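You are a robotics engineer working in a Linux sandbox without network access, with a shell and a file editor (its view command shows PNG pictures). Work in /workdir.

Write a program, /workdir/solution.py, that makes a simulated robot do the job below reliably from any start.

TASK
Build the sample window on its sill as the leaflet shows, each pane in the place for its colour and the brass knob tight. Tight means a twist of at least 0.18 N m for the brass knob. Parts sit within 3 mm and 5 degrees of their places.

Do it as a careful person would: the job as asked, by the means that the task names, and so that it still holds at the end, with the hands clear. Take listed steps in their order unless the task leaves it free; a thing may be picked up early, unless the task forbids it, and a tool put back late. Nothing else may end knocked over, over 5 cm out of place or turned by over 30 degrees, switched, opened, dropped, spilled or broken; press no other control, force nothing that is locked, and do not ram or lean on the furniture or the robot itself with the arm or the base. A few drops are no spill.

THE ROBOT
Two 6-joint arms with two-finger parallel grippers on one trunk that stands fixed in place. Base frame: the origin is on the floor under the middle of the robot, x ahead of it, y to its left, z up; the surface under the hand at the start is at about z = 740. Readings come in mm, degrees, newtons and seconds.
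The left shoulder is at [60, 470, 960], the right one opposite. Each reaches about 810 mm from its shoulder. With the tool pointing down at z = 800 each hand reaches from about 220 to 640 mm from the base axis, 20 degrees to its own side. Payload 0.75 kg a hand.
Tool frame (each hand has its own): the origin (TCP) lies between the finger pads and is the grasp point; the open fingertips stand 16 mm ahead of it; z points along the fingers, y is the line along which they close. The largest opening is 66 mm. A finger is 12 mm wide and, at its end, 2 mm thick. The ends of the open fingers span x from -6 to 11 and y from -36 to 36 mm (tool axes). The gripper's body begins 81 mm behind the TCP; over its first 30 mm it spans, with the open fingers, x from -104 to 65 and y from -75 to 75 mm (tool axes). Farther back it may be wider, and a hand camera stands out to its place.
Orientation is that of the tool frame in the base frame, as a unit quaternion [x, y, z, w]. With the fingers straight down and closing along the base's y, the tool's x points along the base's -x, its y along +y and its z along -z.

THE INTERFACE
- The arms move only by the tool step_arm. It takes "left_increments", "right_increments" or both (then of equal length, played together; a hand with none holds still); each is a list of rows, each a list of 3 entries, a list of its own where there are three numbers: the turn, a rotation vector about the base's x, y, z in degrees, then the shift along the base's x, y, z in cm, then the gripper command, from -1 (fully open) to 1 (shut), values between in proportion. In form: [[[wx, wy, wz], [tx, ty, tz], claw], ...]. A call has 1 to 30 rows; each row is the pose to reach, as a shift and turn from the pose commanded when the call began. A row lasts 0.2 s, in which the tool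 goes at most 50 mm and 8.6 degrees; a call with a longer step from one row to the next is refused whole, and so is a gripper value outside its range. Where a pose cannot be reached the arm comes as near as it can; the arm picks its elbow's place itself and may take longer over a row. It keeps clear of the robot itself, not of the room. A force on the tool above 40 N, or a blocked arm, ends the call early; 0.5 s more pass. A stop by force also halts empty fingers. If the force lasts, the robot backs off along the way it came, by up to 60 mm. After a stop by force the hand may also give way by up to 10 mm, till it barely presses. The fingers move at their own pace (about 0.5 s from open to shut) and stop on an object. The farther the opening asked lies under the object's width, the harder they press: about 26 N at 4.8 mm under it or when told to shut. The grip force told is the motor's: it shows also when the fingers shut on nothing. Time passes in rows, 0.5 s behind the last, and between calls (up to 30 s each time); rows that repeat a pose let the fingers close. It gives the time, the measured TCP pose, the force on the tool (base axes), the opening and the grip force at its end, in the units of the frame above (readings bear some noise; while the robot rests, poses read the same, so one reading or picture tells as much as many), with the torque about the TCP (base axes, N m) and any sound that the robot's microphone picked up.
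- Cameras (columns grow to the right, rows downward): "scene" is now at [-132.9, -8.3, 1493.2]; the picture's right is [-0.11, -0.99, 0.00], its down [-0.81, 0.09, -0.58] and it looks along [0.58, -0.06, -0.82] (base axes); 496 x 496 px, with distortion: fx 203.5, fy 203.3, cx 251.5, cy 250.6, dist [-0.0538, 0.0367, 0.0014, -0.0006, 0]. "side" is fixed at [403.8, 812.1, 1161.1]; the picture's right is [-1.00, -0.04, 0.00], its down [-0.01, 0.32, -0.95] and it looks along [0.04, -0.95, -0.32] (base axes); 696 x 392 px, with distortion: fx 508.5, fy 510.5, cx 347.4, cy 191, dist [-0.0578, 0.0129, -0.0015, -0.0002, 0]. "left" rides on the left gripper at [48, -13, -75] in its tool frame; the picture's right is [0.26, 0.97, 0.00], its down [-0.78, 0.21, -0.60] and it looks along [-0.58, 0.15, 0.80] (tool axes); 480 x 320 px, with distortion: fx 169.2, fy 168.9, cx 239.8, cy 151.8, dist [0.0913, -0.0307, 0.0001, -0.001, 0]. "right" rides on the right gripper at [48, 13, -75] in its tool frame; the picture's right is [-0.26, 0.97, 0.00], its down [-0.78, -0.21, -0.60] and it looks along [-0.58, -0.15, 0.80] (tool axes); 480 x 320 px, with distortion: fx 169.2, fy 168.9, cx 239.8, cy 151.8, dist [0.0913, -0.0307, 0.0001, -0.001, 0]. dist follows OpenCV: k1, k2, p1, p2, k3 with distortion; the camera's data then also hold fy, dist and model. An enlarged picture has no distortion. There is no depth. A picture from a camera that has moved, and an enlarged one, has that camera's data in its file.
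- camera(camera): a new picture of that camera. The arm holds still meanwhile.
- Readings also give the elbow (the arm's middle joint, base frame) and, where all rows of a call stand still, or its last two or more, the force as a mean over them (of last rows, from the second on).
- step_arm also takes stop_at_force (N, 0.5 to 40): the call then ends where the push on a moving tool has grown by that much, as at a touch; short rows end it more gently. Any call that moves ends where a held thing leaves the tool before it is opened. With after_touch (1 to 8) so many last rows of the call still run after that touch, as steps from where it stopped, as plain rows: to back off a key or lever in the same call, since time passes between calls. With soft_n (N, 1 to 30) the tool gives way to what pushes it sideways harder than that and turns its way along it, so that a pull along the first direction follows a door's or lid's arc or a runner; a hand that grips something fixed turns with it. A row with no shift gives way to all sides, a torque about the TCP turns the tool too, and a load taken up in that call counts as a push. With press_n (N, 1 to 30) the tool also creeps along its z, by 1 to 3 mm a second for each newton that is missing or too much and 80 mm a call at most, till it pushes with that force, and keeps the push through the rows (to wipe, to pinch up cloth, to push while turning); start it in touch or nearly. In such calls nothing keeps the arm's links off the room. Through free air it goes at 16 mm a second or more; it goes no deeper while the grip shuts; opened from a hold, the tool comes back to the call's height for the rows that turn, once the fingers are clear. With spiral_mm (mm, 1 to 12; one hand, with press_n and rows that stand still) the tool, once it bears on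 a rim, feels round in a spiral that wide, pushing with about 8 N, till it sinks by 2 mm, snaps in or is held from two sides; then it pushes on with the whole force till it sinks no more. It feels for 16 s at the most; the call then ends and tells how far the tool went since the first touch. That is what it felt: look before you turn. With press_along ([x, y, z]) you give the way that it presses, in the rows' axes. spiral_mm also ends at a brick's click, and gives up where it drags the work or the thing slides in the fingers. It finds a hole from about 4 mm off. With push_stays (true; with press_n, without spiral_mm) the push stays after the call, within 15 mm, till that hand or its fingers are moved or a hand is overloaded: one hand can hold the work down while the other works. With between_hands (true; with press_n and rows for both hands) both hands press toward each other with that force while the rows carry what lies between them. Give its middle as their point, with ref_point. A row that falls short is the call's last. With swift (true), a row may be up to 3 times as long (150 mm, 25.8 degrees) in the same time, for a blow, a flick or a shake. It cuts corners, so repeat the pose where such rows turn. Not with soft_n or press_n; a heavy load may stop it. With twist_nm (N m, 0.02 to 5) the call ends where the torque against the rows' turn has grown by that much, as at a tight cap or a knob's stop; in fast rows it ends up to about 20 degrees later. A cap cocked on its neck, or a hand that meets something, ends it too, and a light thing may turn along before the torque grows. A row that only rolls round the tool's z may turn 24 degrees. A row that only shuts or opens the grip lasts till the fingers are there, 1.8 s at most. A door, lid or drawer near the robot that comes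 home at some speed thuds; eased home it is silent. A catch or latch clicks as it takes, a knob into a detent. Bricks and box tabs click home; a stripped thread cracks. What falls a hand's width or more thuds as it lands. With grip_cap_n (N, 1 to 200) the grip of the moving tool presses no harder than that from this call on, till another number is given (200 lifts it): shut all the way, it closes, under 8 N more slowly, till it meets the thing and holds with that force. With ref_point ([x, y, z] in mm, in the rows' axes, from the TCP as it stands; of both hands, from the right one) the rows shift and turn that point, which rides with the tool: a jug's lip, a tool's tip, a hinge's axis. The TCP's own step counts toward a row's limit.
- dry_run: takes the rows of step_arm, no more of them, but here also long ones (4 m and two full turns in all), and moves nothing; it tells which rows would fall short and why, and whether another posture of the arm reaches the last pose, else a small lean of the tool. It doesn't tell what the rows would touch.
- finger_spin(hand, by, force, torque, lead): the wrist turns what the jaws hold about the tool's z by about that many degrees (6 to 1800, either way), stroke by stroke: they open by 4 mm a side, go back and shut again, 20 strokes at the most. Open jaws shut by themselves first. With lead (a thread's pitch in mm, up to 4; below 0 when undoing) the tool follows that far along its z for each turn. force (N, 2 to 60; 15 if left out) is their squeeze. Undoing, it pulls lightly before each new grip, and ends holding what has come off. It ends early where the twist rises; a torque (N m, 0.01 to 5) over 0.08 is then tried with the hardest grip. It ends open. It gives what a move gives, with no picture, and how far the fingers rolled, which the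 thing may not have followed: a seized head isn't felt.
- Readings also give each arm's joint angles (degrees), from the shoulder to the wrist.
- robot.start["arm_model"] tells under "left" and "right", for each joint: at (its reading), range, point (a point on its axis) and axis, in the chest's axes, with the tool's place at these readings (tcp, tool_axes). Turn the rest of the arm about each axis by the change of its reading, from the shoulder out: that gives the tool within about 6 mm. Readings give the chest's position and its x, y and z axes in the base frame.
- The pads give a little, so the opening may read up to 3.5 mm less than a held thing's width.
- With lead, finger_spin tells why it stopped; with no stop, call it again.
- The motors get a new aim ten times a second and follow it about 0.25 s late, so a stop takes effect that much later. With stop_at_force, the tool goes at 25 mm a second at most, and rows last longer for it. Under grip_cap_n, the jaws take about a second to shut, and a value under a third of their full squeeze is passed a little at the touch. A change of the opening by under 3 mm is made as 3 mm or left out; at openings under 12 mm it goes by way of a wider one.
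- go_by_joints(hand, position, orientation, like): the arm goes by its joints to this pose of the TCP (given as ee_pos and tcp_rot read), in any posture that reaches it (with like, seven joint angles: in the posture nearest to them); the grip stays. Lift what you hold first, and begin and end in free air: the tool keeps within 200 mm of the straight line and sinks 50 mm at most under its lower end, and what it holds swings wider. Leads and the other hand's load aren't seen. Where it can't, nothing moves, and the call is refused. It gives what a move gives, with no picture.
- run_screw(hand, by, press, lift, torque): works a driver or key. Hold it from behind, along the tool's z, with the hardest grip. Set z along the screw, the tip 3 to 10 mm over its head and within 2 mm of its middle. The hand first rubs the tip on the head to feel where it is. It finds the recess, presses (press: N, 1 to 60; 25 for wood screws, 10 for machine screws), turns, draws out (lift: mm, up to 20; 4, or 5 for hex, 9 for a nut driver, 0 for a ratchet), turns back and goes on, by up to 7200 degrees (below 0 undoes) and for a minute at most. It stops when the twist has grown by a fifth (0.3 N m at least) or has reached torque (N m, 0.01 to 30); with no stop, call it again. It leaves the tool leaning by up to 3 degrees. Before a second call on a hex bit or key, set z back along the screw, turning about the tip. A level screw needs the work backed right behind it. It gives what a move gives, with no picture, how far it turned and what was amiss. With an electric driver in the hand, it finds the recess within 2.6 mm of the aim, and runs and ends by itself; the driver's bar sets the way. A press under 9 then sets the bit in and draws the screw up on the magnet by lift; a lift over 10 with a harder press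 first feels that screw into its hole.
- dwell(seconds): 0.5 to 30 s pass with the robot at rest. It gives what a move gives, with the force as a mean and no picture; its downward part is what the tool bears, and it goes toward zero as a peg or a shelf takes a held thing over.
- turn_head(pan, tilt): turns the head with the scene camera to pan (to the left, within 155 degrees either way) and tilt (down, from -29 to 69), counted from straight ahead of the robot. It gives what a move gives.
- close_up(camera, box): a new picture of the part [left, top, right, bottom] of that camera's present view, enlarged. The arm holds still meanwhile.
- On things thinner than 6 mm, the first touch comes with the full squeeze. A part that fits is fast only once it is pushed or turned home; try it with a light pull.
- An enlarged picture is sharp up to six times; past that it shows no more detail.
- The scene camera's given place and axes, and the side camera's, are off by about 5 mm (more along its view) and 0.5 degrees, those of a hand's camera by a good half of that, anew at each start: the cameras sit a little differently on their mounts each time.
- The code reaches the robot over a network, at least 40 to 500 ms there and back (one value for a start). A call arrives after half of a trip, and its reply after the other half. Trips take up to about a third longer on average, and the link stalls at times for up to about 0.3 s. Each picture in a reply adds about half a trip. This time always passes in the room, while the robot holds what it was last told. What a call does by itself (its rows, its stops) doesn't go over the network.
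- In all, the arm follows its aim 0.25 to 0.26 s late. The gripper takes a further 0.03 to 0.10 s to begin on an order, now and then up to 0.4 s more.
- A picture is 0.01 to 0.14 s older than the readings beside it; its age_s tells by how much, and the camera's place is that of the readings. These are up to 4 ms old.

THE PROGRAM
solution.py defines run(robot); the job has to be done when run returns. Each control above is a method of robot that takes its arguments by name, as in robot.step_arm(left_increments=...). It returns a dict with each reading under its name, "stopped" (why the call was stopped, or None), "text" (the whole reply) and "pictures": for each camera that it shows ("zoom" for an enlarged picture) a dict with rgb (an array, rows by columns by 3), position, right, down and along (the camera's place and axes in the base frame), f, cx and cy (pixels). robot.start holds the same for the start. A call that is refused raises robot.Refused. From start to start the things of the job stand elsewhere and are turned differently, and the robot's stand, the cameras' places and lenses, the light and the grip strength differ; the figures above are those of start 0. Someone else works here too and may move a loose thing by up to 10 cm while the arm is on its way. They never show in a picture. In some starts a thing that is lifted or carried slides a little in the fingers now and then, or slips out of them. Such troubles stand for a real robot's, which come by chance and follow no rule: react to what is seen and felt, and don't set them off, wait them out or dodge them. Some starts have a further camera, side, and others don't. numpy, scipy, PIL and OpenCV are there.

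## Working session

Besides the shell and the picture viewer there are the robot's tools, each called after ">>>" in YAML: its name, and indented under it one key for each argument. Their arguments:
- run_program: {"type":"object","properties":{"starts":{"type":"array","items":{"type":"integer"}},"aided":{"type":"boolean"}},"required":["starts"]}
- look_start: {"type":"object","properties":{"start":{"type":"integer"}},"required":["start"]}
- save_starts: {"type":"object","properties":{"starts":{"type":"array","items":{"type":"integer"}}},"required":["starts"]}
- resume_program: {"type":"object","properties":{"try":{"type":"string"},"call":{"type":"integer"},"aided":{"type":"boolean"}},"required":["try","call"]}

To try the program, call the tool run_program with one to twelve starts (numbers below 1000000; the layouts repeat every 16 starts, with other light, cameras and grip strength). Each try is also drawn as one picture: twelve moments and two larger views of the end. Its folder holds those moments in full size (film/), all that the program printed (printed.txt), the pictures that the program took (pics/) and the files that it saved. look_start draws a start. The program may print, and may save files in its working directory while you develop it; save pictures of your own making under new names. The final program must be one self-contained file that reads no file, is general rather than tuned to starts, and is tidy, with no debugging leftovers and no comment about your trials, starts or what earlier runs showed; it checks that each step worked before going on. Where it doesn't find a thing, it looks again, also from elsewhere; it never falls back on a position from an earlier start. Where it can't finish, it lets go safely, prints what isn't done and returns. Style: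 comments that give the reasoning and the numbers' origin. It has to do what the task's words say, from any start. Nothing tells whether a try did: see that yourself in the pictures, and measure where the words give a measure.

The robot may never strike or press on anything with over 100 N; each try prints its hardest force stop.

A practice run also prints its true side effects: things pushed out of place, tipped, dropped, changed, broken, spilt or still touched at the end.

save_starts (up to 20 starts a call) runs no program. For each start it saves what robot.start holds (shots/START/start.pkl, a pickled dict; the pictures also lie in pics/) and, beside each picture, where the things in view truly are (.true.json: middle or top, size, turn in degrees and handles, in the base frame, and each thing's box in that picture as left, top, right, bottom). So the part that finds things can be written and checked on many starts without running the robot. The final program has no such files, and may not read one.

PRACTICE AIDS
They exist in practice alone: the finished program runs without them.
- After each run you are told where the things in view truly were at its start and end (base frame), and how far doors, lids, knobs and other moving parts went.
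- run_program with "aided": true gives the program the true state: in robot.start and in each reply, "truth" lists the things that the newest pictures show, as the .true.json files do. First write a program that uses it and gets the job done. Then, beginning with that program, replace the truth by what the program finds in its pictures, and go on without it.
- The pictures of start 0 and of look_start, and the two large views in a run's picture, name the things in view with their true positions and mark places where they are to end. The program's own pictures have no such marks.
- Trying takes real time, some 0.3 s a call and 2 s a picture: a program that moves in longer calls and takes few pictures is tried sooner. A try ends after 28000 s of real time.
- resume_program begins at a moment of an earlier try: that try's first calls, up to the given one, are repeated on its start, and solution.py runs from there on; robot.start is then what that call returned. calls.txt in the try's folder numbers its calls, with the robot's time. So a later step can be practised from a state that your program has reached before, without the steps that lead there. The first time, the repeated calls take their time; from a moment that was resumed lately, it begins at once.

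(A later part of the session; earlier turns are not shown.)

```bash
cd /workdir; sed -n 1,420p src/h_job.py
```

```text
# ---------------------------------------------------------------- the job

LOOSE = ('rail', *BARS, 'knob')
TIGHT = .18     # N m, from the task
SLIPPING = .11  # over a knob that runs freely, pads that slip on it read 0.16 N m or more, give or take 0.05
# Hand poses from which its camera sees what the deck or the window hides from the head; between
# them they turn each joint far enough to measure its zero.
LOOKOUTS = {hand: [pointing((x, y * side, 1010), heading * DEG * side, tilt * DEG) @ turn('z', roll * DEG * side)
                   for x, y, heading, tilt, roll in ((450, 330, -50, 10, 0), (270, 250, -90, 0, 0), (330, 330, 15, 0, 0),
                                                     (500, 150, -60, 15, 90), (500, 50, 15, 60, -150))]
            for hand, side in SIDES.items()}
SLID = spread((8, 8, .2), (.2, .2, 6))  # how far a thing on the table may be off after a touch


class Job:
    """Takes the leaflet's steps, looking before and after each."""

    def __init__(self, robot):
        self.robot, self.rig = robot, Rig(robot)
        self.world = self.rig.world
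        self.planner, self.finder = Planner(self.world), Finder(self.world)
        self.seats, self.origins = {}, {}  # of the parts put in, and of the blocks that were drawn near
        self.hunches = {}                  # per part: (carrier, pose on it) where it may be if it gets lost
        self.tight = False

    # ------------------------------------------------------------ getting about and looking

    def go(self, hand, pose):
        corners = self.planner.path(hand, pose)
        if corners is None:
            raise Setback(f'the {hand} arm has no free way')
        self.rig.travel(hand, corners)

    def park(self, hand):
        if norm(gap(self.world.pose(hand), PARKED[hand])[:3]) > 40:
            self.go(hand, PARKED[hand])

    def withdraw(self, hand):
        """Draws an empty hand back, or a held part up out of its guides, as far as the reach allows."""
        world, pose, name = self.world, self.world.pose(hand), self.world.held(hand)
        ways = [backed(pose, distance) for distance in range(BACK, 0, -5)]
        if name:
            boxes, room = part_boxes(name).at(world.pose(name)), self.planner.room()
            free = next((h for h in range(0, 200, 5) if boxes.at(frame((0, 0, h))).clearance(room) > 2), 0)
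            ways = [raised(pose, height) for height in range(max(BACK, free + 10), 0, -5)]
        way = next((way for way in ways if joint_room(world.readings_for(hand, way)) > 0), None)
        if way is not None:
            self.rig.slide(hand, way, 4 if name else 6)

    def tiles(self):
        """Three close-ups of the head that together show the table."""
        return self.rig.shots(*[('scene', [(x, y + dy, z) for x, z in ((200, TABLE), (740, TABLE), (680, 950))
                                           for dy in (-220, 220)]) for y in (380, 0, -380)])

    def wake(self):
        """Lifts both arms, parks them out of the head's view, and finds the table and all on it."""
        rig, world = self.rig, self.world
        for hand in SIDES:
            low = 1090 - world.pose(hand)[2, 3]
            rig.play(hand, [rig.aim[hand] - np.eye(6)[1] * np.clip(low / 400, 0, 20 * DEG)])
        for hand in SIDES:
            rig.jump(hand, PARKED[hand])
        rig.read(self.robot.turn_head(pan=0, tilt=48))
        world.scene_camera = camera_pose(self.robot.camera(camera='scene')['pictures']['scene'])
        pictures = self.tiles() + [rig.shoot('scene')]
        self.finder.table(pictures)
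        self.finder.find(sorted(OBSTACLES), pictures)
        self.finder.find(('sill', *LOADS, *LOOSE), pictures[:3])
        for hand in SIDES:
            looks = [rig.shots((hand,)), *self.lookouts(hand)]
            self.finder.lock_on(hand, looks)
            for pictures in looks:
                self.finder.find(self.missing(), pictures)
        if self.missing():
            raise Setback(f'the {self.missing()[0]} is not to be found')

    def missing(self):
        return [name for name in PARTS if name not in self.world.carrier and name not in OBSTACLES]

    def lookouts(self, hand):
        """Takes a hand from lookout to lookout, and gives the pictures of each."""
        self.park(OTHER[hand])
        for pose in LOOKOUTS[hand]:
            if self.planner.path(hand, pose):
                self.go(hand, pose)
                yield self.rig.shots((hand,), (hand, (450, 0, TABLE), 150))

    def survey(self):
        """Checks the places of all that stands on the table, and looks for missing parts, also with the hands."""
        near = self.rig.shots(*[(hand,) for hand in SIDES])
        for hand in SIDES:
            self.park(hand)
        pictures = self.tiles()
        for name in self.world.load_of(None):
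            if name not in OBSTACLES:
                self.finder.stayed(name, pictures)
        for name in self.missing():
            self.retrace(name, near)
        self.finder.recover(self.missing(), pictures + near)
        for hand in SIDES:
            looks = self.lookouts(hand)
            while self.missing() and not self.world.held(hand) and (more := next(looks, None)):
                self.world.absorb(more)
                self.finder.recover(self.missing(), pictures + more)

    def retrace(self, name, pictures):
        """Looks whether a lost part is in the slot that it came from, or in the seat that it was going to."""
        world, hunches = self.world, self.hunches.pop(name, [])
        views = [('scene', apply(world.pose(carrier) @ pose, corners_of(name)), 20) for carrier, pose in hunches]
        pictures = pictures + self.rig.shots(*views)
        count, share, _ = self.finder.reconsider(name, pictures, [(*hunch, spread((7, .7, 4), (1, 7, 1))) for hunch in hunches])
        if count > 20 and share > .45:
            world.absorb(pictures)
        elif hunches:
            world.forget(name)

    def absorb(self, pictures, *suspects):
        """Fits the estimate to pictures, and gives the least share of edges matched among the suspects.

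        Each is (name, slack[, axes of the slack]); if it matches poorly, it is tried as shifted by that.
        """
        world = self.world
        before = world.snapshot()
        seen = world.absorb(pictures)
        for name, *slack in suspects:
            count, share, _ = seen[name]
            if count and share < .7:
                after = world.snapshot()
                world.restore(before)
                world.loosen(name, *slack)
                loose, again = world.snapshot(), world.absorb(pictures)
                points, better, _ = again[name]
                if better > share + .12 and points > count / 2:
                    print('   SHIFTED', name, '%.2f %.2f' % (share, better), gap(after['relative'][name], world.relative[name]) / spread(1, 1))
                    before, seen = loose, again
                else:
                    world.restore(after)
        return min(seen[name].share for name, *_ in suspects)

    def watch(self, hand, name, points=None):
        """Pictures of a part by the head and a hand; close on some points if they are given."""
        whole = apply(self.world.pose(name), corners_of(name))
        return self.rig.shots(('scene', whole, 30), (hand,), (hand, whole if points is None else points, 20))

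    def follow(self, hand, pictures, slip, *others):
        """Refits the pose of a held part, which may have slid and turned between the pads.

        After a lift or a carry (slip of 1 or more) it is also tried well lower.
        """
        world, name = self.world, self.world.held(hand)
        held, slack = world.relative[name], spread((5, .3, 5), (.5, 7, .5))
        pads = inv(held) @ frame((0, 0, PAD))
        world.loosen(name, spread(slip, slip), pads)
        if slip >= 1:
            down = -world.pose(hand)[2, :3] * (1, 0, 1)
            poses = [frame(depth * down) @ held for depth in (5, 15, 25, 35)]
            self.finder.reconsider(name, pictures, [(hand, pose, slack, inv(pose) @ frame((0, 0, PAD))) for pose in poses])
        return self.absorb(pictures, (name, slack, inv(world.relative[name]) @ frame((0, 0, PAD))), *others)

    # ------------------------------------------------------------ taking, passing and laying down

    def clasp(self, hand, name, grip):
        """Comes to a part, makes sure that it is still there, and shuts the fingers on it."""
        rig, world = self.rig, self.world
        self.put_away(hand)
        rig.grip(hand, grip.width + 2 * LEEWAY, 3)
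        self.planner.tried.append((hand, world.pose(name) @ grip.pose))
        self.go(hand, backed(world.pose(name) @ grip.pose, BACK))
        # (distance, tolerance) after each look; it lines up before it comes nearer.
        for stages in ((BACK, 3), (22, 3)), ((0, 1.5),):
            pictures = self.watch(hand, name, apply(world.pose(name) @ grip.pose, [(0, y, PAD) for y in pm(grip.width)]))
            carrier = world.carrier[name]
            if carrier in SIDES:
                there = self.follow(carrier, pictures, .2) > SEEN
            elif carrier:
                there = self.absorb(pictures, (carrier, SLID), (name, spread((4, 1, .3), 1))) > SEEN
            else:
                there = self.finder.stayed(name, pictures)
            if not there:
                if carrier not in (None, *SIDES) and len(self.planner.tried) > 2:
                    self.hunches[name] = [(carrier, world.relative[name])]
                    world.forget(name)
                raise Setback(f'the {name} is not where it was')
            for back, tolerance in stages:
                rig.reach(hand, backed(world.pose(name) @ grip.pose, back), [(0, 0, PAD)], tolerance)
        rig.grip(hand, 0, 6)
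        print('   width', world.opening[hand], rig.reply[hand + '_gripper_force'], 'off', gap(world.pose(name) @ grip.pose, world.pose(hand)) / spread(1, 1))

    def take(self, hand, name, grip):
        """Clasps a part. The pads centre and square it; along them it keeps the place that it had."""
        world, giver = self.world, self.world.carrier[name]
        self.clasp(hand, name, grip)
        if abs(world.opening[hand] - grip.like.width + 1) > 3:
            raise Setback(f'the {name} is not between the fingers')
        if giver not in SIDES:
            self.hunches[name] = [(giver, world.relative[name])] if giver else []
        off = gap(grip.pose, inv(world.pose(name)) @ world.pose(hand)) * (1, 0, 1, 0, 1, 0)
        tool = grip.like.pose @ nudge(off)
        slack = spread((1.2, .3, 1.2), (.3, 1.8, .3)) if grip.width == grip.like.width else spread((4, .6, 2.5), 3)
        world.put(name, hand, inv(tool), slack, tool @ frame((0, 0, PAD)))
        if giver in SIDES:
            self.release(giver)
            self.park(giver)
        else:
            self.withdraw(hand)
        self.follow(hand, self.watch(hand, name), 1)
        if giver not in SIDES and norm(gap(tool, inv(world.relative[name]))[:3]) > 6:
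            self.withdraw(hand)  # it has slid, and may still be in its slot

    def release(self, hand):
        self.rig.grip(hand, self.world.opening[hand] + 2 * LET_GO + 1, 4)
        self.withdraw(hand)

    def hand_over(self, giver, name, pose, grip):
        self.go(giver, pose @ inv(self.world.relative[name]))
        self.follow(giver, self.watch(giver, name), 1)
        self.take(OTHER[giver], name, grip)

    def lay_down(self, hand, name, pose):
        rig, world = self.rig, self.world
        self.go(hand, raised(pose, BACK) @ inv(world.relative[name]))
        for height, tolerance, slip in ((12, 4, 1), (2, 2, .5)):
            self.follow(hand, self.watch(hand, name), slip)
            rig.reach(hand, raised(pose, height) @ inv(world.relative[name]), [world.relative[name][:3, 3]], tolerance, 4)
        rig.slide(hand, raised(pose, -1.5) @ inv(world.relative[name]), 1.5, False)
        off = gap(pose, world.pose(name))
        print('   laid', off / spread(1, 1))
        self.finder.stand(name, pose @ nudge(off * (1, 1, 0, 0, 0, 1)))
        self.release(hand)
        self.absorb(self.watch(hand, name), (name, SLID))

    def put_away(self, hand):
        """Lays what a hand holds on a free spot."""
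        name = self.world.held(hand)
        if name is None:
            return
        pose = self.planner.rest(hand)
        if pose is None:
            raise Setback(f'there is no spot to lay the {name} on')
        self.park(OTHER[hand])
        self.lay_down(hand, name, pose)

    def draw_near(self, block):
        """Pulls a block nearer if a part in it is out of reach. False if there was nothing to do."""
        world, plan = self.world, self.planner.pull(block)
        if plan:
            name, hand, grip, shift = plan
            print('pull', block, shift)
            self.origins.setdefault(block, world.pose(block))
            self.park(OTHER[hand])
            self.clasp(hand, name, grip)
            self.shove(hand, block, shift)
            self.release(hand)
            self.absorb(self.watch(hand, block), (block, SLID))
            print('   pulled', gap(self.origins[block], world.pose(block)) / spread(1, 1))
        return bool(plan)

    def shove(self, hand, block, shift):
        """Slides a block over the table; the soft arm lags, so a second stroke makes up for that."""
        world = self.world
        start = world.pose(hand)
        self.rig.slide(hand, frame(shift) @ start, 2.5, False)
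        lag = (shift - (world.pose(hand) - start)[:3, 3]) * (1, 1, 0)
        self.rig.slide(hand, frame(shift + lag * min(1, 10 / norm(lag))) @ start, 2.5, False, frame(shift) @ start)
        world.relative[block] = frame((world.pose(hand) - start)[:3, 3] * (1, 1, 0)) @ world.relative[block]
        world.loosen(block, spread((4, 4, 0), (0, 0, 4)))

    def push_back(self, block):
        """Returns a block to within 25 mm of where it stood."""
        rig, world = self.rig, self.world
        for _ in range(3):
            shift = (self.origins[block] - world.pose(block))[:3, 3] * (1, 1, 0)
            plan = self.planner.push(block, shift) if norm(shift) > 25 else None
            print('push', shift, plan is not None)
            if plan is None:
                return
            hand, tool = plan[0], inv(world.pose(block)) @ plan[1]
            self.park(OTHER[hand])
            rig.grip(hand, FULL_OPENING, 3)
            ahead = frame(-NEAR * unit(shift))
            self.go(hand, backed(ahead @ world.pose(block) @ tool, BACK))
            self.absorb(self.watch(hand, block), (block, SLID))
            rig.reach(hand, ahead @ world.pose(block) @ tool, [(0, 0, TIP)], 3)
            rig.slide(hand, world.pose(block) @ tool, 2.5, False)
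            self.shove(hand, block, shift)
            rig.slide(hand, backed(frame(-5 * unit(shift)) @ world.pose(hand), BACK), 4)
            self.absorb(self.watch(hand, block), (block, SLID))

    # ------------------------------------------------------------ building

    def seat(self, hand, name, seat):
        """Lines a held part up over its guides, sinks it as far as the hand can follow, and lets go."""
        rig, world = self.rig, self.world

        def tool(height):
            return raised(world.pose('sill') @ seat.relative, height) @ inv(world.relative[name])

        def off():
            """The leading points against the mouths of their guides, in the sill's axes."""
            return (apply(inv(world.pose('sill')) @ world.pose(name), seat.leading)
                    - apply(raised(seat.relative, seat.entry), seat.leading))

        def look(slip=.2):
            mouths = apply(raised(world.pose('sill') @ seat.relative, seat.entry), seat.leading)
            share = self.follow(hand, rig.shots(('scene', apply(world.pose('sill'), corners_of('sill'))), ('scene', mouths, 50),
                                                (hand,), (hand, mouths, 25)), slip, ('sill', SLID / 2))
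            print('      seen %.2f' % share, off().ravel(), 'tilt', gap(world.pose('sill') @ seat.relative, world.pose(name))[3:] / DEG,
                  'hand', gap(inv(held), inv(world.relative[name])) / spread(1, 1), rig.reply[hand + '_contact_force'])
            if share < SEEN:
                raise Setback(f'the {name} or the sill is not where it should be')

        def sink(height, step):
            """Lowers the part in its guides; where it catches, lifts it a little and lines it up anew."""
            for _ in range(6):
                rig.slide(hand, tool(height), step, False)
                look(.5)
                reached = off()[:, 2].max() + seat.entry
                if reached < height + 4.5:  # the soft arm alone stops up to 3.5 mm short
                    return
                print('   CAUGHT', reached)
                for _ in range(2):
                    rig.slide(hand, tool(reached + 4), 3, False)
                    look(.5)
            raise Setback(f'the {name} sticks in its guides')

        held = world.relative[name]
        self.go(hand, seat.hover @ inv(held))
        look(1.5)
        if norm(gap(held, world.relative[name])[3:]) > 20 * DEG:
            raise Setback(f'the {name} lies otherwise in the fingers')
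        self.seats[name] = seat
        self.hunches.setdefault(name, []).append(('sill', seat.relative))
        fall = self.planner.fall(hand, name, seat)
        self.planner.tried.append((hand, tool(0)))
        rig.slide(hand, tool(seat.entry + NEAR))
        print('   q', world.joints[hand] / DEG, 'fall', fall)
        trim, swoops = np.zeros(6), 0
        for attempt in range(6):
            for k in range(10):
                height = 6 if swoops < 2 else 1.5
                swoops += 1
                trim += rig.swoop(hand, tool(seat.entry + height), trim, apply(world.relative[name], seat.leading)) / min(swoops, 6)
                print('     swoop', off().ravel())
                if height > 2:
                    look()
                elif (np.abs(off()[:, :2]) < seat.play * (1 + k / 8)).all() and off()[:, 2].max() < 2.8:
                    break
            rig.dip(hand, off()[:, 2].mean() + seat.bite + 1)
            look(.5)
            if off()[:, 2].max() > -seat.bite:
                rig.dip(hand, 3)
                look(.5)
            if off()[:, 2].max() < -seat.bite:
                break
            print('   MISSED')
            rig.slide(hand, tool(seat.entry + 12), 4)
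            look(1)
        else:
            raise Setback(f'the {name} does not go in')
        for height in seat.stops:
            if height > fall + 4:
                sink(height, 1.5)
        sink(fall - 1, 3)
        print('   let go at', off()[:, 2] + seat.entry)
        world.put(name, 'sill', seat.relative, spread((.7, .7, 2), .7))
        self.release(hand)
        self.absorb(self.watch(hand, name), (name, spread((1, 1, 5 + fall / 2), (1, 5, 1))))
        print('   left', gap(seat.relative, world.relative[name]) / spread(1, 1))
        if not self.home(name):
            raise Setback(f'the {name} has not gone home')

    def home(self, name):
        """Whether a part is in its seat within the task's 3 mm and 5 degrees."""
        if name not in self.seats or self.world.carrier.get(name) != 'sill':
            return False
        off = gap(self.seats[name].relative, self.world.relative[name])
        return norm(off[:3]) < 3 and norm(off[3:]) < 5 * DEG

    def fit(self, names, x, z):
        """Takes the handiest of these like parts to its place in the window."""
        world = self.world
        if any(self.home(n) and self.seats[n].relative[0, 3] == x for n in names):
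            return
        names = [n for n in names if not self.home(n) and n in world.carrier]
        if not names:
            raise Setback('the part is not to be found')
        if world.carrier[names[0]] in LOADS:
            self.draw_near(world.carrier[names[0]])  # while there is still a part to pull it by
        for _ in range(8):
            names = [n for n in names if world.carrier[n] in SIDES] or names
            routes = {n: r for n in names if (r := self.planner.route(n, seats_for(world.pose('sill'), n, x, z)))}
            if not routes:
                if not any(self.loosen_up(n) for n in names):
                    raise Setback(f'the {names[0]} is out of reach')
                continue
            name = min(routes, key=lambda n: routes[n][0])
            _, hand, grip, (act, *how) = routes[name]
            print(name, desc(hand, grip, world.pose(name)), act, 'cost %.1f' % routes[name][0])
            self.park(OTHER[hand])
            if world.carrier[name] != hand:
                self.take(hand, name, grip)
            if act == 'seat':
                return self.seat(hand, name, how[0])
            (self.hand_over if act == 'pass' else self.lay_down)(hand, name, *how)
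        raise Setback(f'the {names[0]} finds no grip that serves')

    def loosen_up(self, name):
        """Does something that may bring a part within reach. False if nothing is left to try."""
        carrier = self.world.carrier[name]
        if carrier in LOADS and self.draw_near(carrier):
            return True
        self.planner.dare += 2
        return self.planner.dare <= 4

    def fetch(self, name):
        """Brings a loose part to the front if the built window would cut it off."""
        world = self.world
        if name not in world.carrier:
```

```bash
cd /workdir; sed -n 420,570p src/h_job.py; cat src/z_run.py; cat src/e_rig.py
```

```text
        if name not in world.carrier:
            raise Setback(f'the {name} is not to be found')
        while not self.planner.starts(name, self.planner.room(name)) and self.loosen_up(name):
            pass
        seats = [s for names, x, z in STEPS if name in names for s in seats_for(world.pose('sill'), name, x, z)]
        route = self.planner.fetch(name, seats)
        if route:
            _, hand, grip, (_, pose) = route
            print('fetch', name, desc(hand, grip, world.pose(name)), pose[:2, 3])
            self.park(OTHER[hand])
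            if world.carrier[name] != hand:
                self.take(hand, name, grip)
            self.lay_down(hand, name, pose)

    def tighten(self):
        """Screws the knob down in strokes, till the pads slip on it with more than the task's twist.

        They slip at about 0.01 N m per newton of grip. The joints' friction shows in the twist, by
        an amount that depends on the posture; so each leg of a stroke is held against the same leg
        of earlier strokes. A slip ends the stroke, as a long one would roll the pads off the knob.
        """
        rig, world = self.rig, self.world

        def stud(height):
            return apply(world.pose('mullion'), (0, 0, RAIL_TOP + height))

        def height():
            return world.pose('knob')[2, 3] - stud(0)[2]

        def tool(heading, sink=0):
            return frame(stud(max(height(), 0) - sink)) @ turn('z', heading) @ grip.pose

        def arc(start, end, rows, sink=0):
            return [world.readings_for(hand, tool(h, sink)) for h in np.linspace(start, end, rows + 1)[1:]]

        def stroke(sink=0, usual=None):
            """Turns till two legs in a row read SLIPPING over the usual, and swings back open. Gives the twists."""
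            aims, twists = rig.leads(hand, arc(first, last, 8 * legs, sink))[0], []
            for leg in range(legs):
                if not rig.play(hand, aims[8 * leg:8 * leg + 8]):
                    raise Setback('the hand was stopped at the knob')
                twists.append(rig.twist(hand, stud(0)))
                if leg and usual and np.mean(twists[-2:]) - np.mean(usual[leg - 1:leg + 1]) > SLIPPING:
                    break
            rig.grip(hand, grip.width + 12, 3)
            rig.glide(hand, arc(first - len(twists) * span, first, 4 * len(twists)))
            return twists

        plan = self.planner.strokes(stud(0))
        if plan is None:
            raise Setback('the knob is out of reach on its stud')
        hand, grip, first, last = plan
        legs = max(2, round((first - last) / (24 * DEG)))
        span = (first - last) / legs
        print('strokes', desc(hand, grip, np.eye(4)), (first - last) / DEG)
        self.park(OTHER[hand])
        rig.grip(hand, grip.width + 2 * LEEWAY, 3)
        self.go(hand, backed(tool(first), BACK))
        if self.absorb(self.watch(hand, 'knob'), ('sill', SLID / 2), ('knob', spread(2, 1))) < SEEN:
            raise Setback('the knob is not on its stud')
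        for back in BACK, 22, 0:
            rig.reach(hand, backed(tool(first), back), [(0, 0, PAD)], 3)
        idle = np.array([stroke() for _ in range(3)])
        free, turns, slips = idle.T.tolist(), 0, []
        print('   idle', idle.mean(0))
        # Each slip takes the knob a little farther, and the mean of six is good to 0.02 N m.
        while len(slips) < 6 and turns < 2 * THREAD:
            self.absorb(rig.shots(('scene', stud(0), 160), (hand, stud(height() + 12), 30)), ('sill', SLID / 4))
            rig.reach(hand, tool(first), [(0, 0, PAD)], 1.2)
            rig.grip(hand, 0, 4)
            if abs(world.opening[hand] - grip.width + 1) > 3:
                raise Setback('the knob is not between the fingers')
            force = rig.reply[hand + '_gripper_force']
            usual = [np.median(readings) for readings in free]
            twists = stroke(1.5 if turns < 1 else .3, usual)  # the thread catches under a light push
            turned = (len(twists) - (len(twists) < legs)) * span / (2 * np.pi)
            turns += turned
            if height() > 2.5:
                for readings, twist in zip(free, twists):
                    readings.append(twist)
            elif np.mean(twists[:2]) - np.mean(usual[:2]) > SLIPPING:
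                slips.append(np.mean(twists[:2]) - idle[:, :2].mean())
            else:
                slips = []
            print('   stroke turns %.2f height %.1f grip %.0f' % (turns, height(), force), twists - idle.mean(0)[:len(twists)], len(slips))
            world.relative['knob'] = raised(world.relative['knob'], -np.clip(turned, 0, max(height(), 0)))
            world.loosen('knob', spread((.2, .2, .4), .2))
            world.loosen('mullion', spread(.05, .1))
        self.withdraw(hand)
        world.absorb(self.watch(hand, 'knob'))
        print('   knob height', height(), 'twist', np.mean(slips or [0]))
        if len(slips) < 6 or np.mean(slips) < TIGHT or height() > 2:
            raise Setback('the knob is not surely tight')
        self.seats['knob'].relative = raised(self.seats['knob'].relative, -THREAD)
        self.tight = True

    # ------------------------------------------------------------ the whole

    def back_off(self):
        """After a setback: frees empty fingers, and draws both hands away from what they were at."""
        for hand in sorted(SIDES, key=lambda hand: bool(self.world.held(hand))):
            if not self.world.held(hand) and self.rig.claw[hand] == 1:
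                self.rig.grip(hand, self.world.opening[hand] + 2 * LEEWAY)
            if norm(gap(self.world.pose(hand), PARKED[hand])[:3]) > 40:
                self.withdraw(hand)

    def attempt(self, step, *arguments):
        """Takes a step; after each setback, looks at all again and takes it anew."""
        for tries in range(8):
            try:
                if tries:
                    self.back_off()
                    self.survey()
                step(*arguments)
                self.planner.dare, self.planner.tried = 0, []
                return
            except (Setback, self.robot.Refused) as setback:
                print('SETBACK', setback)
                reason = setback
        raise Setback(reason)

    def steps(self):
        """(needed, step, its arguments); the job goes on after a step that only makes it easier."""
        yield True, self.wake
        for name in LOOSE:
            yield False, self.fetch, name
        for block in LOADS:
            yield False, self.draw_near, block
        for step in STEPS:
            yield True, self.fit, *step
        yield True, self.tighten

    def clear_up(self):
        """Lays down what is still held, puts the blocks back and takes the hands away."""
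        steps = [(self.put_away, hand) for hand in SIDES] + [(self.push_back, block) for block in self.origins]
        for step in [(self.back_off,)] * (not self.tight) + steps + [(self.park, hand) for hand in SIDES]:
            with contextlib.suppress(Setback):
                self.attempt(*step)

    def undone(self):
        """Takes a last look at the window, and lists what is not as it should be."""
        world, names = self.world, sorted({name for names, _, _ in STEPS for name in names})
        amiss = set()
        if 'sill' in world.carrier:
            for name in world.load_of('sill'):
                world.loosen(name, spread(.7, .7))
            views = [('scene', apply(world.pose('sill'), [(x, 0, 0), (x, 0, RAIL_TOP + 25)]), 20) for x in (-85, 0, 85)]
            amiss = {name for name, match in world.absorb(self.rig.shots(*views)).items() if match.share < SEEN}
        faults = [f'the {name} is not in its place' for name in names if not self.home(name) or name in amiss]
        return faults + ['the knob is not tight'] * (not self.tight)


def run(robot):
    job = Job(robot)
    for needed, *step in job.steps():
        try:
            job.attempt(*step)
        except Setback as setback:
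            if needed:
                print(f'Stopped, because {setback}.')
                break
    job.clear_up()
    faults = job.undone()
    print(f'Not done: {"; ".join(faults)}.' if faults else 'The window is built and the knob is tight.')
# ---------------------------------------------------------------- moving and looking

# Each joint stops this far short of its aim (dry friction), and gravity holds it this far off;
# both were read from slow sweeps. The sag is learnt further from every free move.
FRICTION = np.radians([.17, 1.25, .38, .22, .3, .1])
SAG = np.radians([0, -1.4, -.4, 0, 0, 0])
# Every row that moves lands off by chance, by this much (standard deviation of repeated moves).
SCATTER = spread(.4, .1)
FULL_OPENING = 66


class Setback(Exception):
    """A step did not work out; the job looks again and takes it anew."""


def between(a, b, share):
    """The pose that share of the way from a to b."""
    return a @ nudge(gap(a, b) * share)


class Rig:
    """The robot's controls, in terms of true poses."""

    def __init__(self, robot):
        self.robot, self.world = robot, World()
        self.aim, self.sag = {}, {hand: SAG.copy() for hand in SIDES}
        self.claw, self.bite = dict.fromkeys(SIDES, -1.), dict.fromkeys(SIDES, 0)
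        self.lenses = robot.start['pictures']
        self.read(robot.start)
        for hand in SIDES:
            self.aim[hand] = self.world.joints[hand]
            self.world.mount[hand] = inv(forward(hand, self.aim[hand])) @ camera_pose(self.lenses[hand])
        self.world.scene_camera = camera_pose(self.lenses['scene'])

    def read(self, reply):
        self.reply = reply
        for hand in SIDES:
            axes = Rotation.from_quat(reply[hand + '_tcp_rot']).as_matrix()
            self.take_pose(hand, frame(reply[hand + '_ee_pos'], axes))
            self.world.opening[hand] = reply[hand + '_grip_width']

    def take_pose(self, hand, pose):
        q = inverse(hand, pose)
        if not np.isnan(q).any():
            self.world.moved(hand, q)

    def play(self, hand, aims):
        """Sends joint aims as rows. False if the robot cut them short."""
        steps = [self.aim[hand]]
        for aim in aims:
            step = gap(forward(hand, steps[-1]), forward(hand, aim))
            count = int(max(norm(step[:3]) / 45, norm(step[3:]) / (7.5 * DEG))) + 1
            steps += list(np.linspace(steps[-1], aim, count + 1)[1:])
        for first in range(1, len(steps), 30):
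            start, rows = forward(hand, self.aim[hand]), []
            for aim in steps[first:first + 30]:
                pose = forward(hand, aim)
                swing = Rotation.from_matrix(pose[:3, :3] @ start[:3, :3].T).as_rotvec(degrees=True)
                rows.append([swing.tolist(), ((pose - start)[:3, 3] / 10).tolist(), self.claw[hand]])
            self.read(self.robot.step_arm(**{hand + '_increments': rows}))
            self.aim[hand] = aim
            cut = self.reply['stopped'] or any(s in self.reply['text'] for s in ('now the measured', 'out of reach'))
            if cut:
                # Rows count from the commanded pose, which a cut leaves unknown; so it is set anew.
                self.aim[hand] = self.world.joints[hand] + self.sag[hand]
                with contextlib.suppress(self.robot.Refused):
                    self.jump(hand, forward(hand, self.aim[hand]))
            for side in SIDES:
                name = self.world.held(side)
                if name and self.claw[side] == 1 and self.world.opening[side] < self.bite[side] - 2.5:
                    self.world.forget(name)
                    raise Setback(f'the {name} slipped out of the {side} hand')
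            if cut:
                return False
        return True

    def leads(self, hand, path):
        """The aims for a path of joint readings, each ahead by its friction, and that friction's sign."""
        aims, last, drive = [], self.world.joints[hand], np.zeros(6)
        for q in path:
            drive = np.clip(drive + (q - last) / (.08 * DEG), -1, 1)
            aims.append(q + self.sag[hand] + FRICTION * drive)
            last = q
        return aims, drive

    def glide(self, hand, path, free=True):
        """Follows joint readings and ends with no joint strained. free: nothing is touched on the way."""
        aims, drive = self.leads(hand, path)
        done = self.play(hand, aims + aims[-1:] * 2 + [path[-1] + self.sag[hand]])
        if done and free:
            self.sag[hand] += .5 * (np.abs(drive) > .9) * np.clip(path[-1] - self.world.joints[hand], -DEG, DEG)
        return done

    def travel(self, hand, corners):
        """Goes through joint readings at up to 30 mm and 6 degrees a row, easing in and out."""
        path = []
        for a, b in zip([self.world.joints[hand]] + corners, corners):
            poses = [forward(hand, q) for q in np.linspace(a, b, 9)]
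            steps = np.array([gap(p, q) for p, q in zip(poses, poses[1:])])
            count = int(8 * max(norm(steps[:, :3], 1).max() / 30, norm(steps[:, 3:], 1).max() / (6 * DEG))) + 2
            t = np.arange(1, count + 1) / count
            path += list(a + (b - a) * (t - np.sin(2 * np.pi * t) / (4 * np.pi))[:, None])
        if not self.glide(hand, path):
            raise Setback(f'the {hand} arm was stopped on its way')

    def slide(self, hand, target, step=8, free=True, start=None):
        """Moves the tool along a straight line to a true pose, step mm a row."""
        start = self.world.pose(hand) if start is None else start
        way = gap(start, target)
        count = int(max(norm(way[:3]) / step, norm(way[3:]) / (step * .4 * DEG))) + 1
        path = [self.world.readings_for(hand, between(start, target, k / count)) for k in range(1, count + 1)]
        if min(map(joint_room, path)) < -2 * DEG:
            raise Setback(f'the {hand} arm cannot reach there')
        return self.glide(hand, path, free)

    def reach(self, hand, target, points, tolerance, step=5):
        """Slides to a pose, and corrects until points of the tool are within tolerance of theirs."""
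        for attempt in range(8):
            if not self.slide(hand, target, step):
                break
            miss = apply(self.world.pose(hand), points) - apply(target, points)
            if norm(miss * (1, 1, .6), 1).max() < tolerance * (1 + attempt / 8):
                return
        raise Setback(f'the {hand} hand does not get to its place')

    def swoop(self, hand, target, trim, tips):
        """Rises, then comes down on a pose so that every joint slides in the last row.

        A row's scatter is a few tenths of a mm only if all joints follow it; with some of them
        stuck it grows to 2 mm. trim: what earlier swoops fell short by. Gives this one's share.
        """
        q, pose = self.world.readings_for(hand, target), target
        scatter = norm([self.world.readings_for(hand, pose @ nudge(d)) - q for d in np.diag(SCATTER)], 0)
        down = q - self.world.readings_for(hand, raised(pose, 1))
        way = np.where(down + scatter * (0, .1, .1, 0, 0, 0) > 0, 1, -1)
        for height in range(4, 20):
            stroke = way * np.maximum(4 * scatter, np.abs(down) * height)
            if (apply(forward(hand, q - stroke), tips) - apply(forward(hand, q), tips))[:, 2].min() > 3:
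                break
        aim, slack = q + self.sag[hand] + FRICTION * way + trim, 2 * FRICTION * way
        top = aim - slack - 1.6 * stroke
        self.play(hand, [top, top, top + slack * (0, .5, 0, 0, 0, 0), top + slack * (.5, .9, .5, .5, .5, .5),
                         aim - stroke, aim, aim])
        self.feel(hand)
        return q - self.world.joints[hand]

    def dip(self, hand, depth):
        """One row straight down from a swoop's end, whose joints have no slack left to take up."""
        q = self.world.joints[hand]
        aim = self.aim[hand] + self.world.readings_for(hand, raised(self.world.pose(hand), -depth)) - q
        self.play(hand, [aim, aim])

    def grip(self, hand, opening, rows=4):
        self.claw[hand], self.bite[hand] = float(np.clip(1 - 2 * opening / FULL_OPENING, -1, 1)), 0
        self.play(hand, [self.aim[hand]] * rows)
        self.bite[hand] = self.world.opening[hand]

    def twist(self, hand, point):
        """The torque (N m) on the tool about the upright through a point, from the last reply."""
        lever = (self.world.pose(hand)[:3, 3] - point) / 1000
        return self.reply[hand + '_moment'][2] + np.cross(lever, self.reply[hand + '_contact_force'])[2]

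    def jump(self, hand, pose):
        """Goes by joints to a pose as read; after that the commanded pose is known exactly."""
        q, sign = inverse(hand, pose), -SIDES[hand]
        like = np.insert(np.degrees(q) * [sign, 1, 1, sign, 1, sign], 2, 0)
        self.read(self.robot.go_by_joints(hand=hand, position=pose[:3, 3].tolist(), like=like.tolist(),
                                          orientation=Rotation.from_matrix(pose[:3, :3]).as_quat().tolist()))
        self.aim[hand] = q

    def pixels(self, camera, points):
        """Where points fall in the camera's own, distorted picture, and which of them it shows."""
        lens = self.lenses[camera]
        seen = apply(inv(self.world.camera(camera)[0]), points)
        flat = seen[:, :2] / np.maximum(seen[:, 2:], 1)
        r2 = np.minimum((flat ** 2).sum(1, keepdims=True), 2.5)
        k1, k2 = lens.get('dist', (0, 0))[:2]
        pixels = flat * (1 + k1 * r2 + k2 * r2 ** 2) * lens['f'] + [lens['cx'], lens['cy']]
        return pixels, (seen[:, 2] > 10) & (pixels > 0).all(1) & (pixels < lens['rgb'].shape[1::-1]).all(1)

    def shoot(self, camera, points=None, margin=0):
        """A close-up of some points and margin mm round them (None if out of view), or of all."""
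        size = np.array(self.lenses[camera]['rgb'].shape[1::-1])
        low, high = np.zeros(2), size
        if points is not None:
            shifts = np.vstack([np.zeros(3), np.eye(3), -np.eye(3)]) * margin
            pixels, shown = self.pixels(camera, (np.reshape(points, (-1, 1, 3)) + shifts).reshape(-1, 3))
            if not shown.any():
                return None
            low, high = pixels[shown].min(0), pixels[shown].max(0)
        span = size * np.clip(((high - low) / size).max(), 1 / 6, 1)  # sharp up to six times
        corner = np.clip((low + high - span) / 2, 0, size - span)
        reply = self.robot.close_up(camera=camera, box=np.round(np.r_[corner, corner + span]).astype(int).tolist())
        picture = dict(reply['pictures']['zoom'], camera=camera)
        if camera in SIDES:
            self.take_pose(camera, camera_pose(picture) @ inv(self.world.mount[camera]))
        return dict(picture, joints=dict(self.world.joints), opening=dict(self.world.opening))

    def feel(self, hand):
        """Reads the hand's pose from a picture, which gives it with less noise than a move does."""
        self.shoot(hand)

    def shots(self, *views):
        """Close-ups, each given as shoot's arguments."""
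        return [picture for picture in (self.shoot(*view) for view in views) if picture]
```

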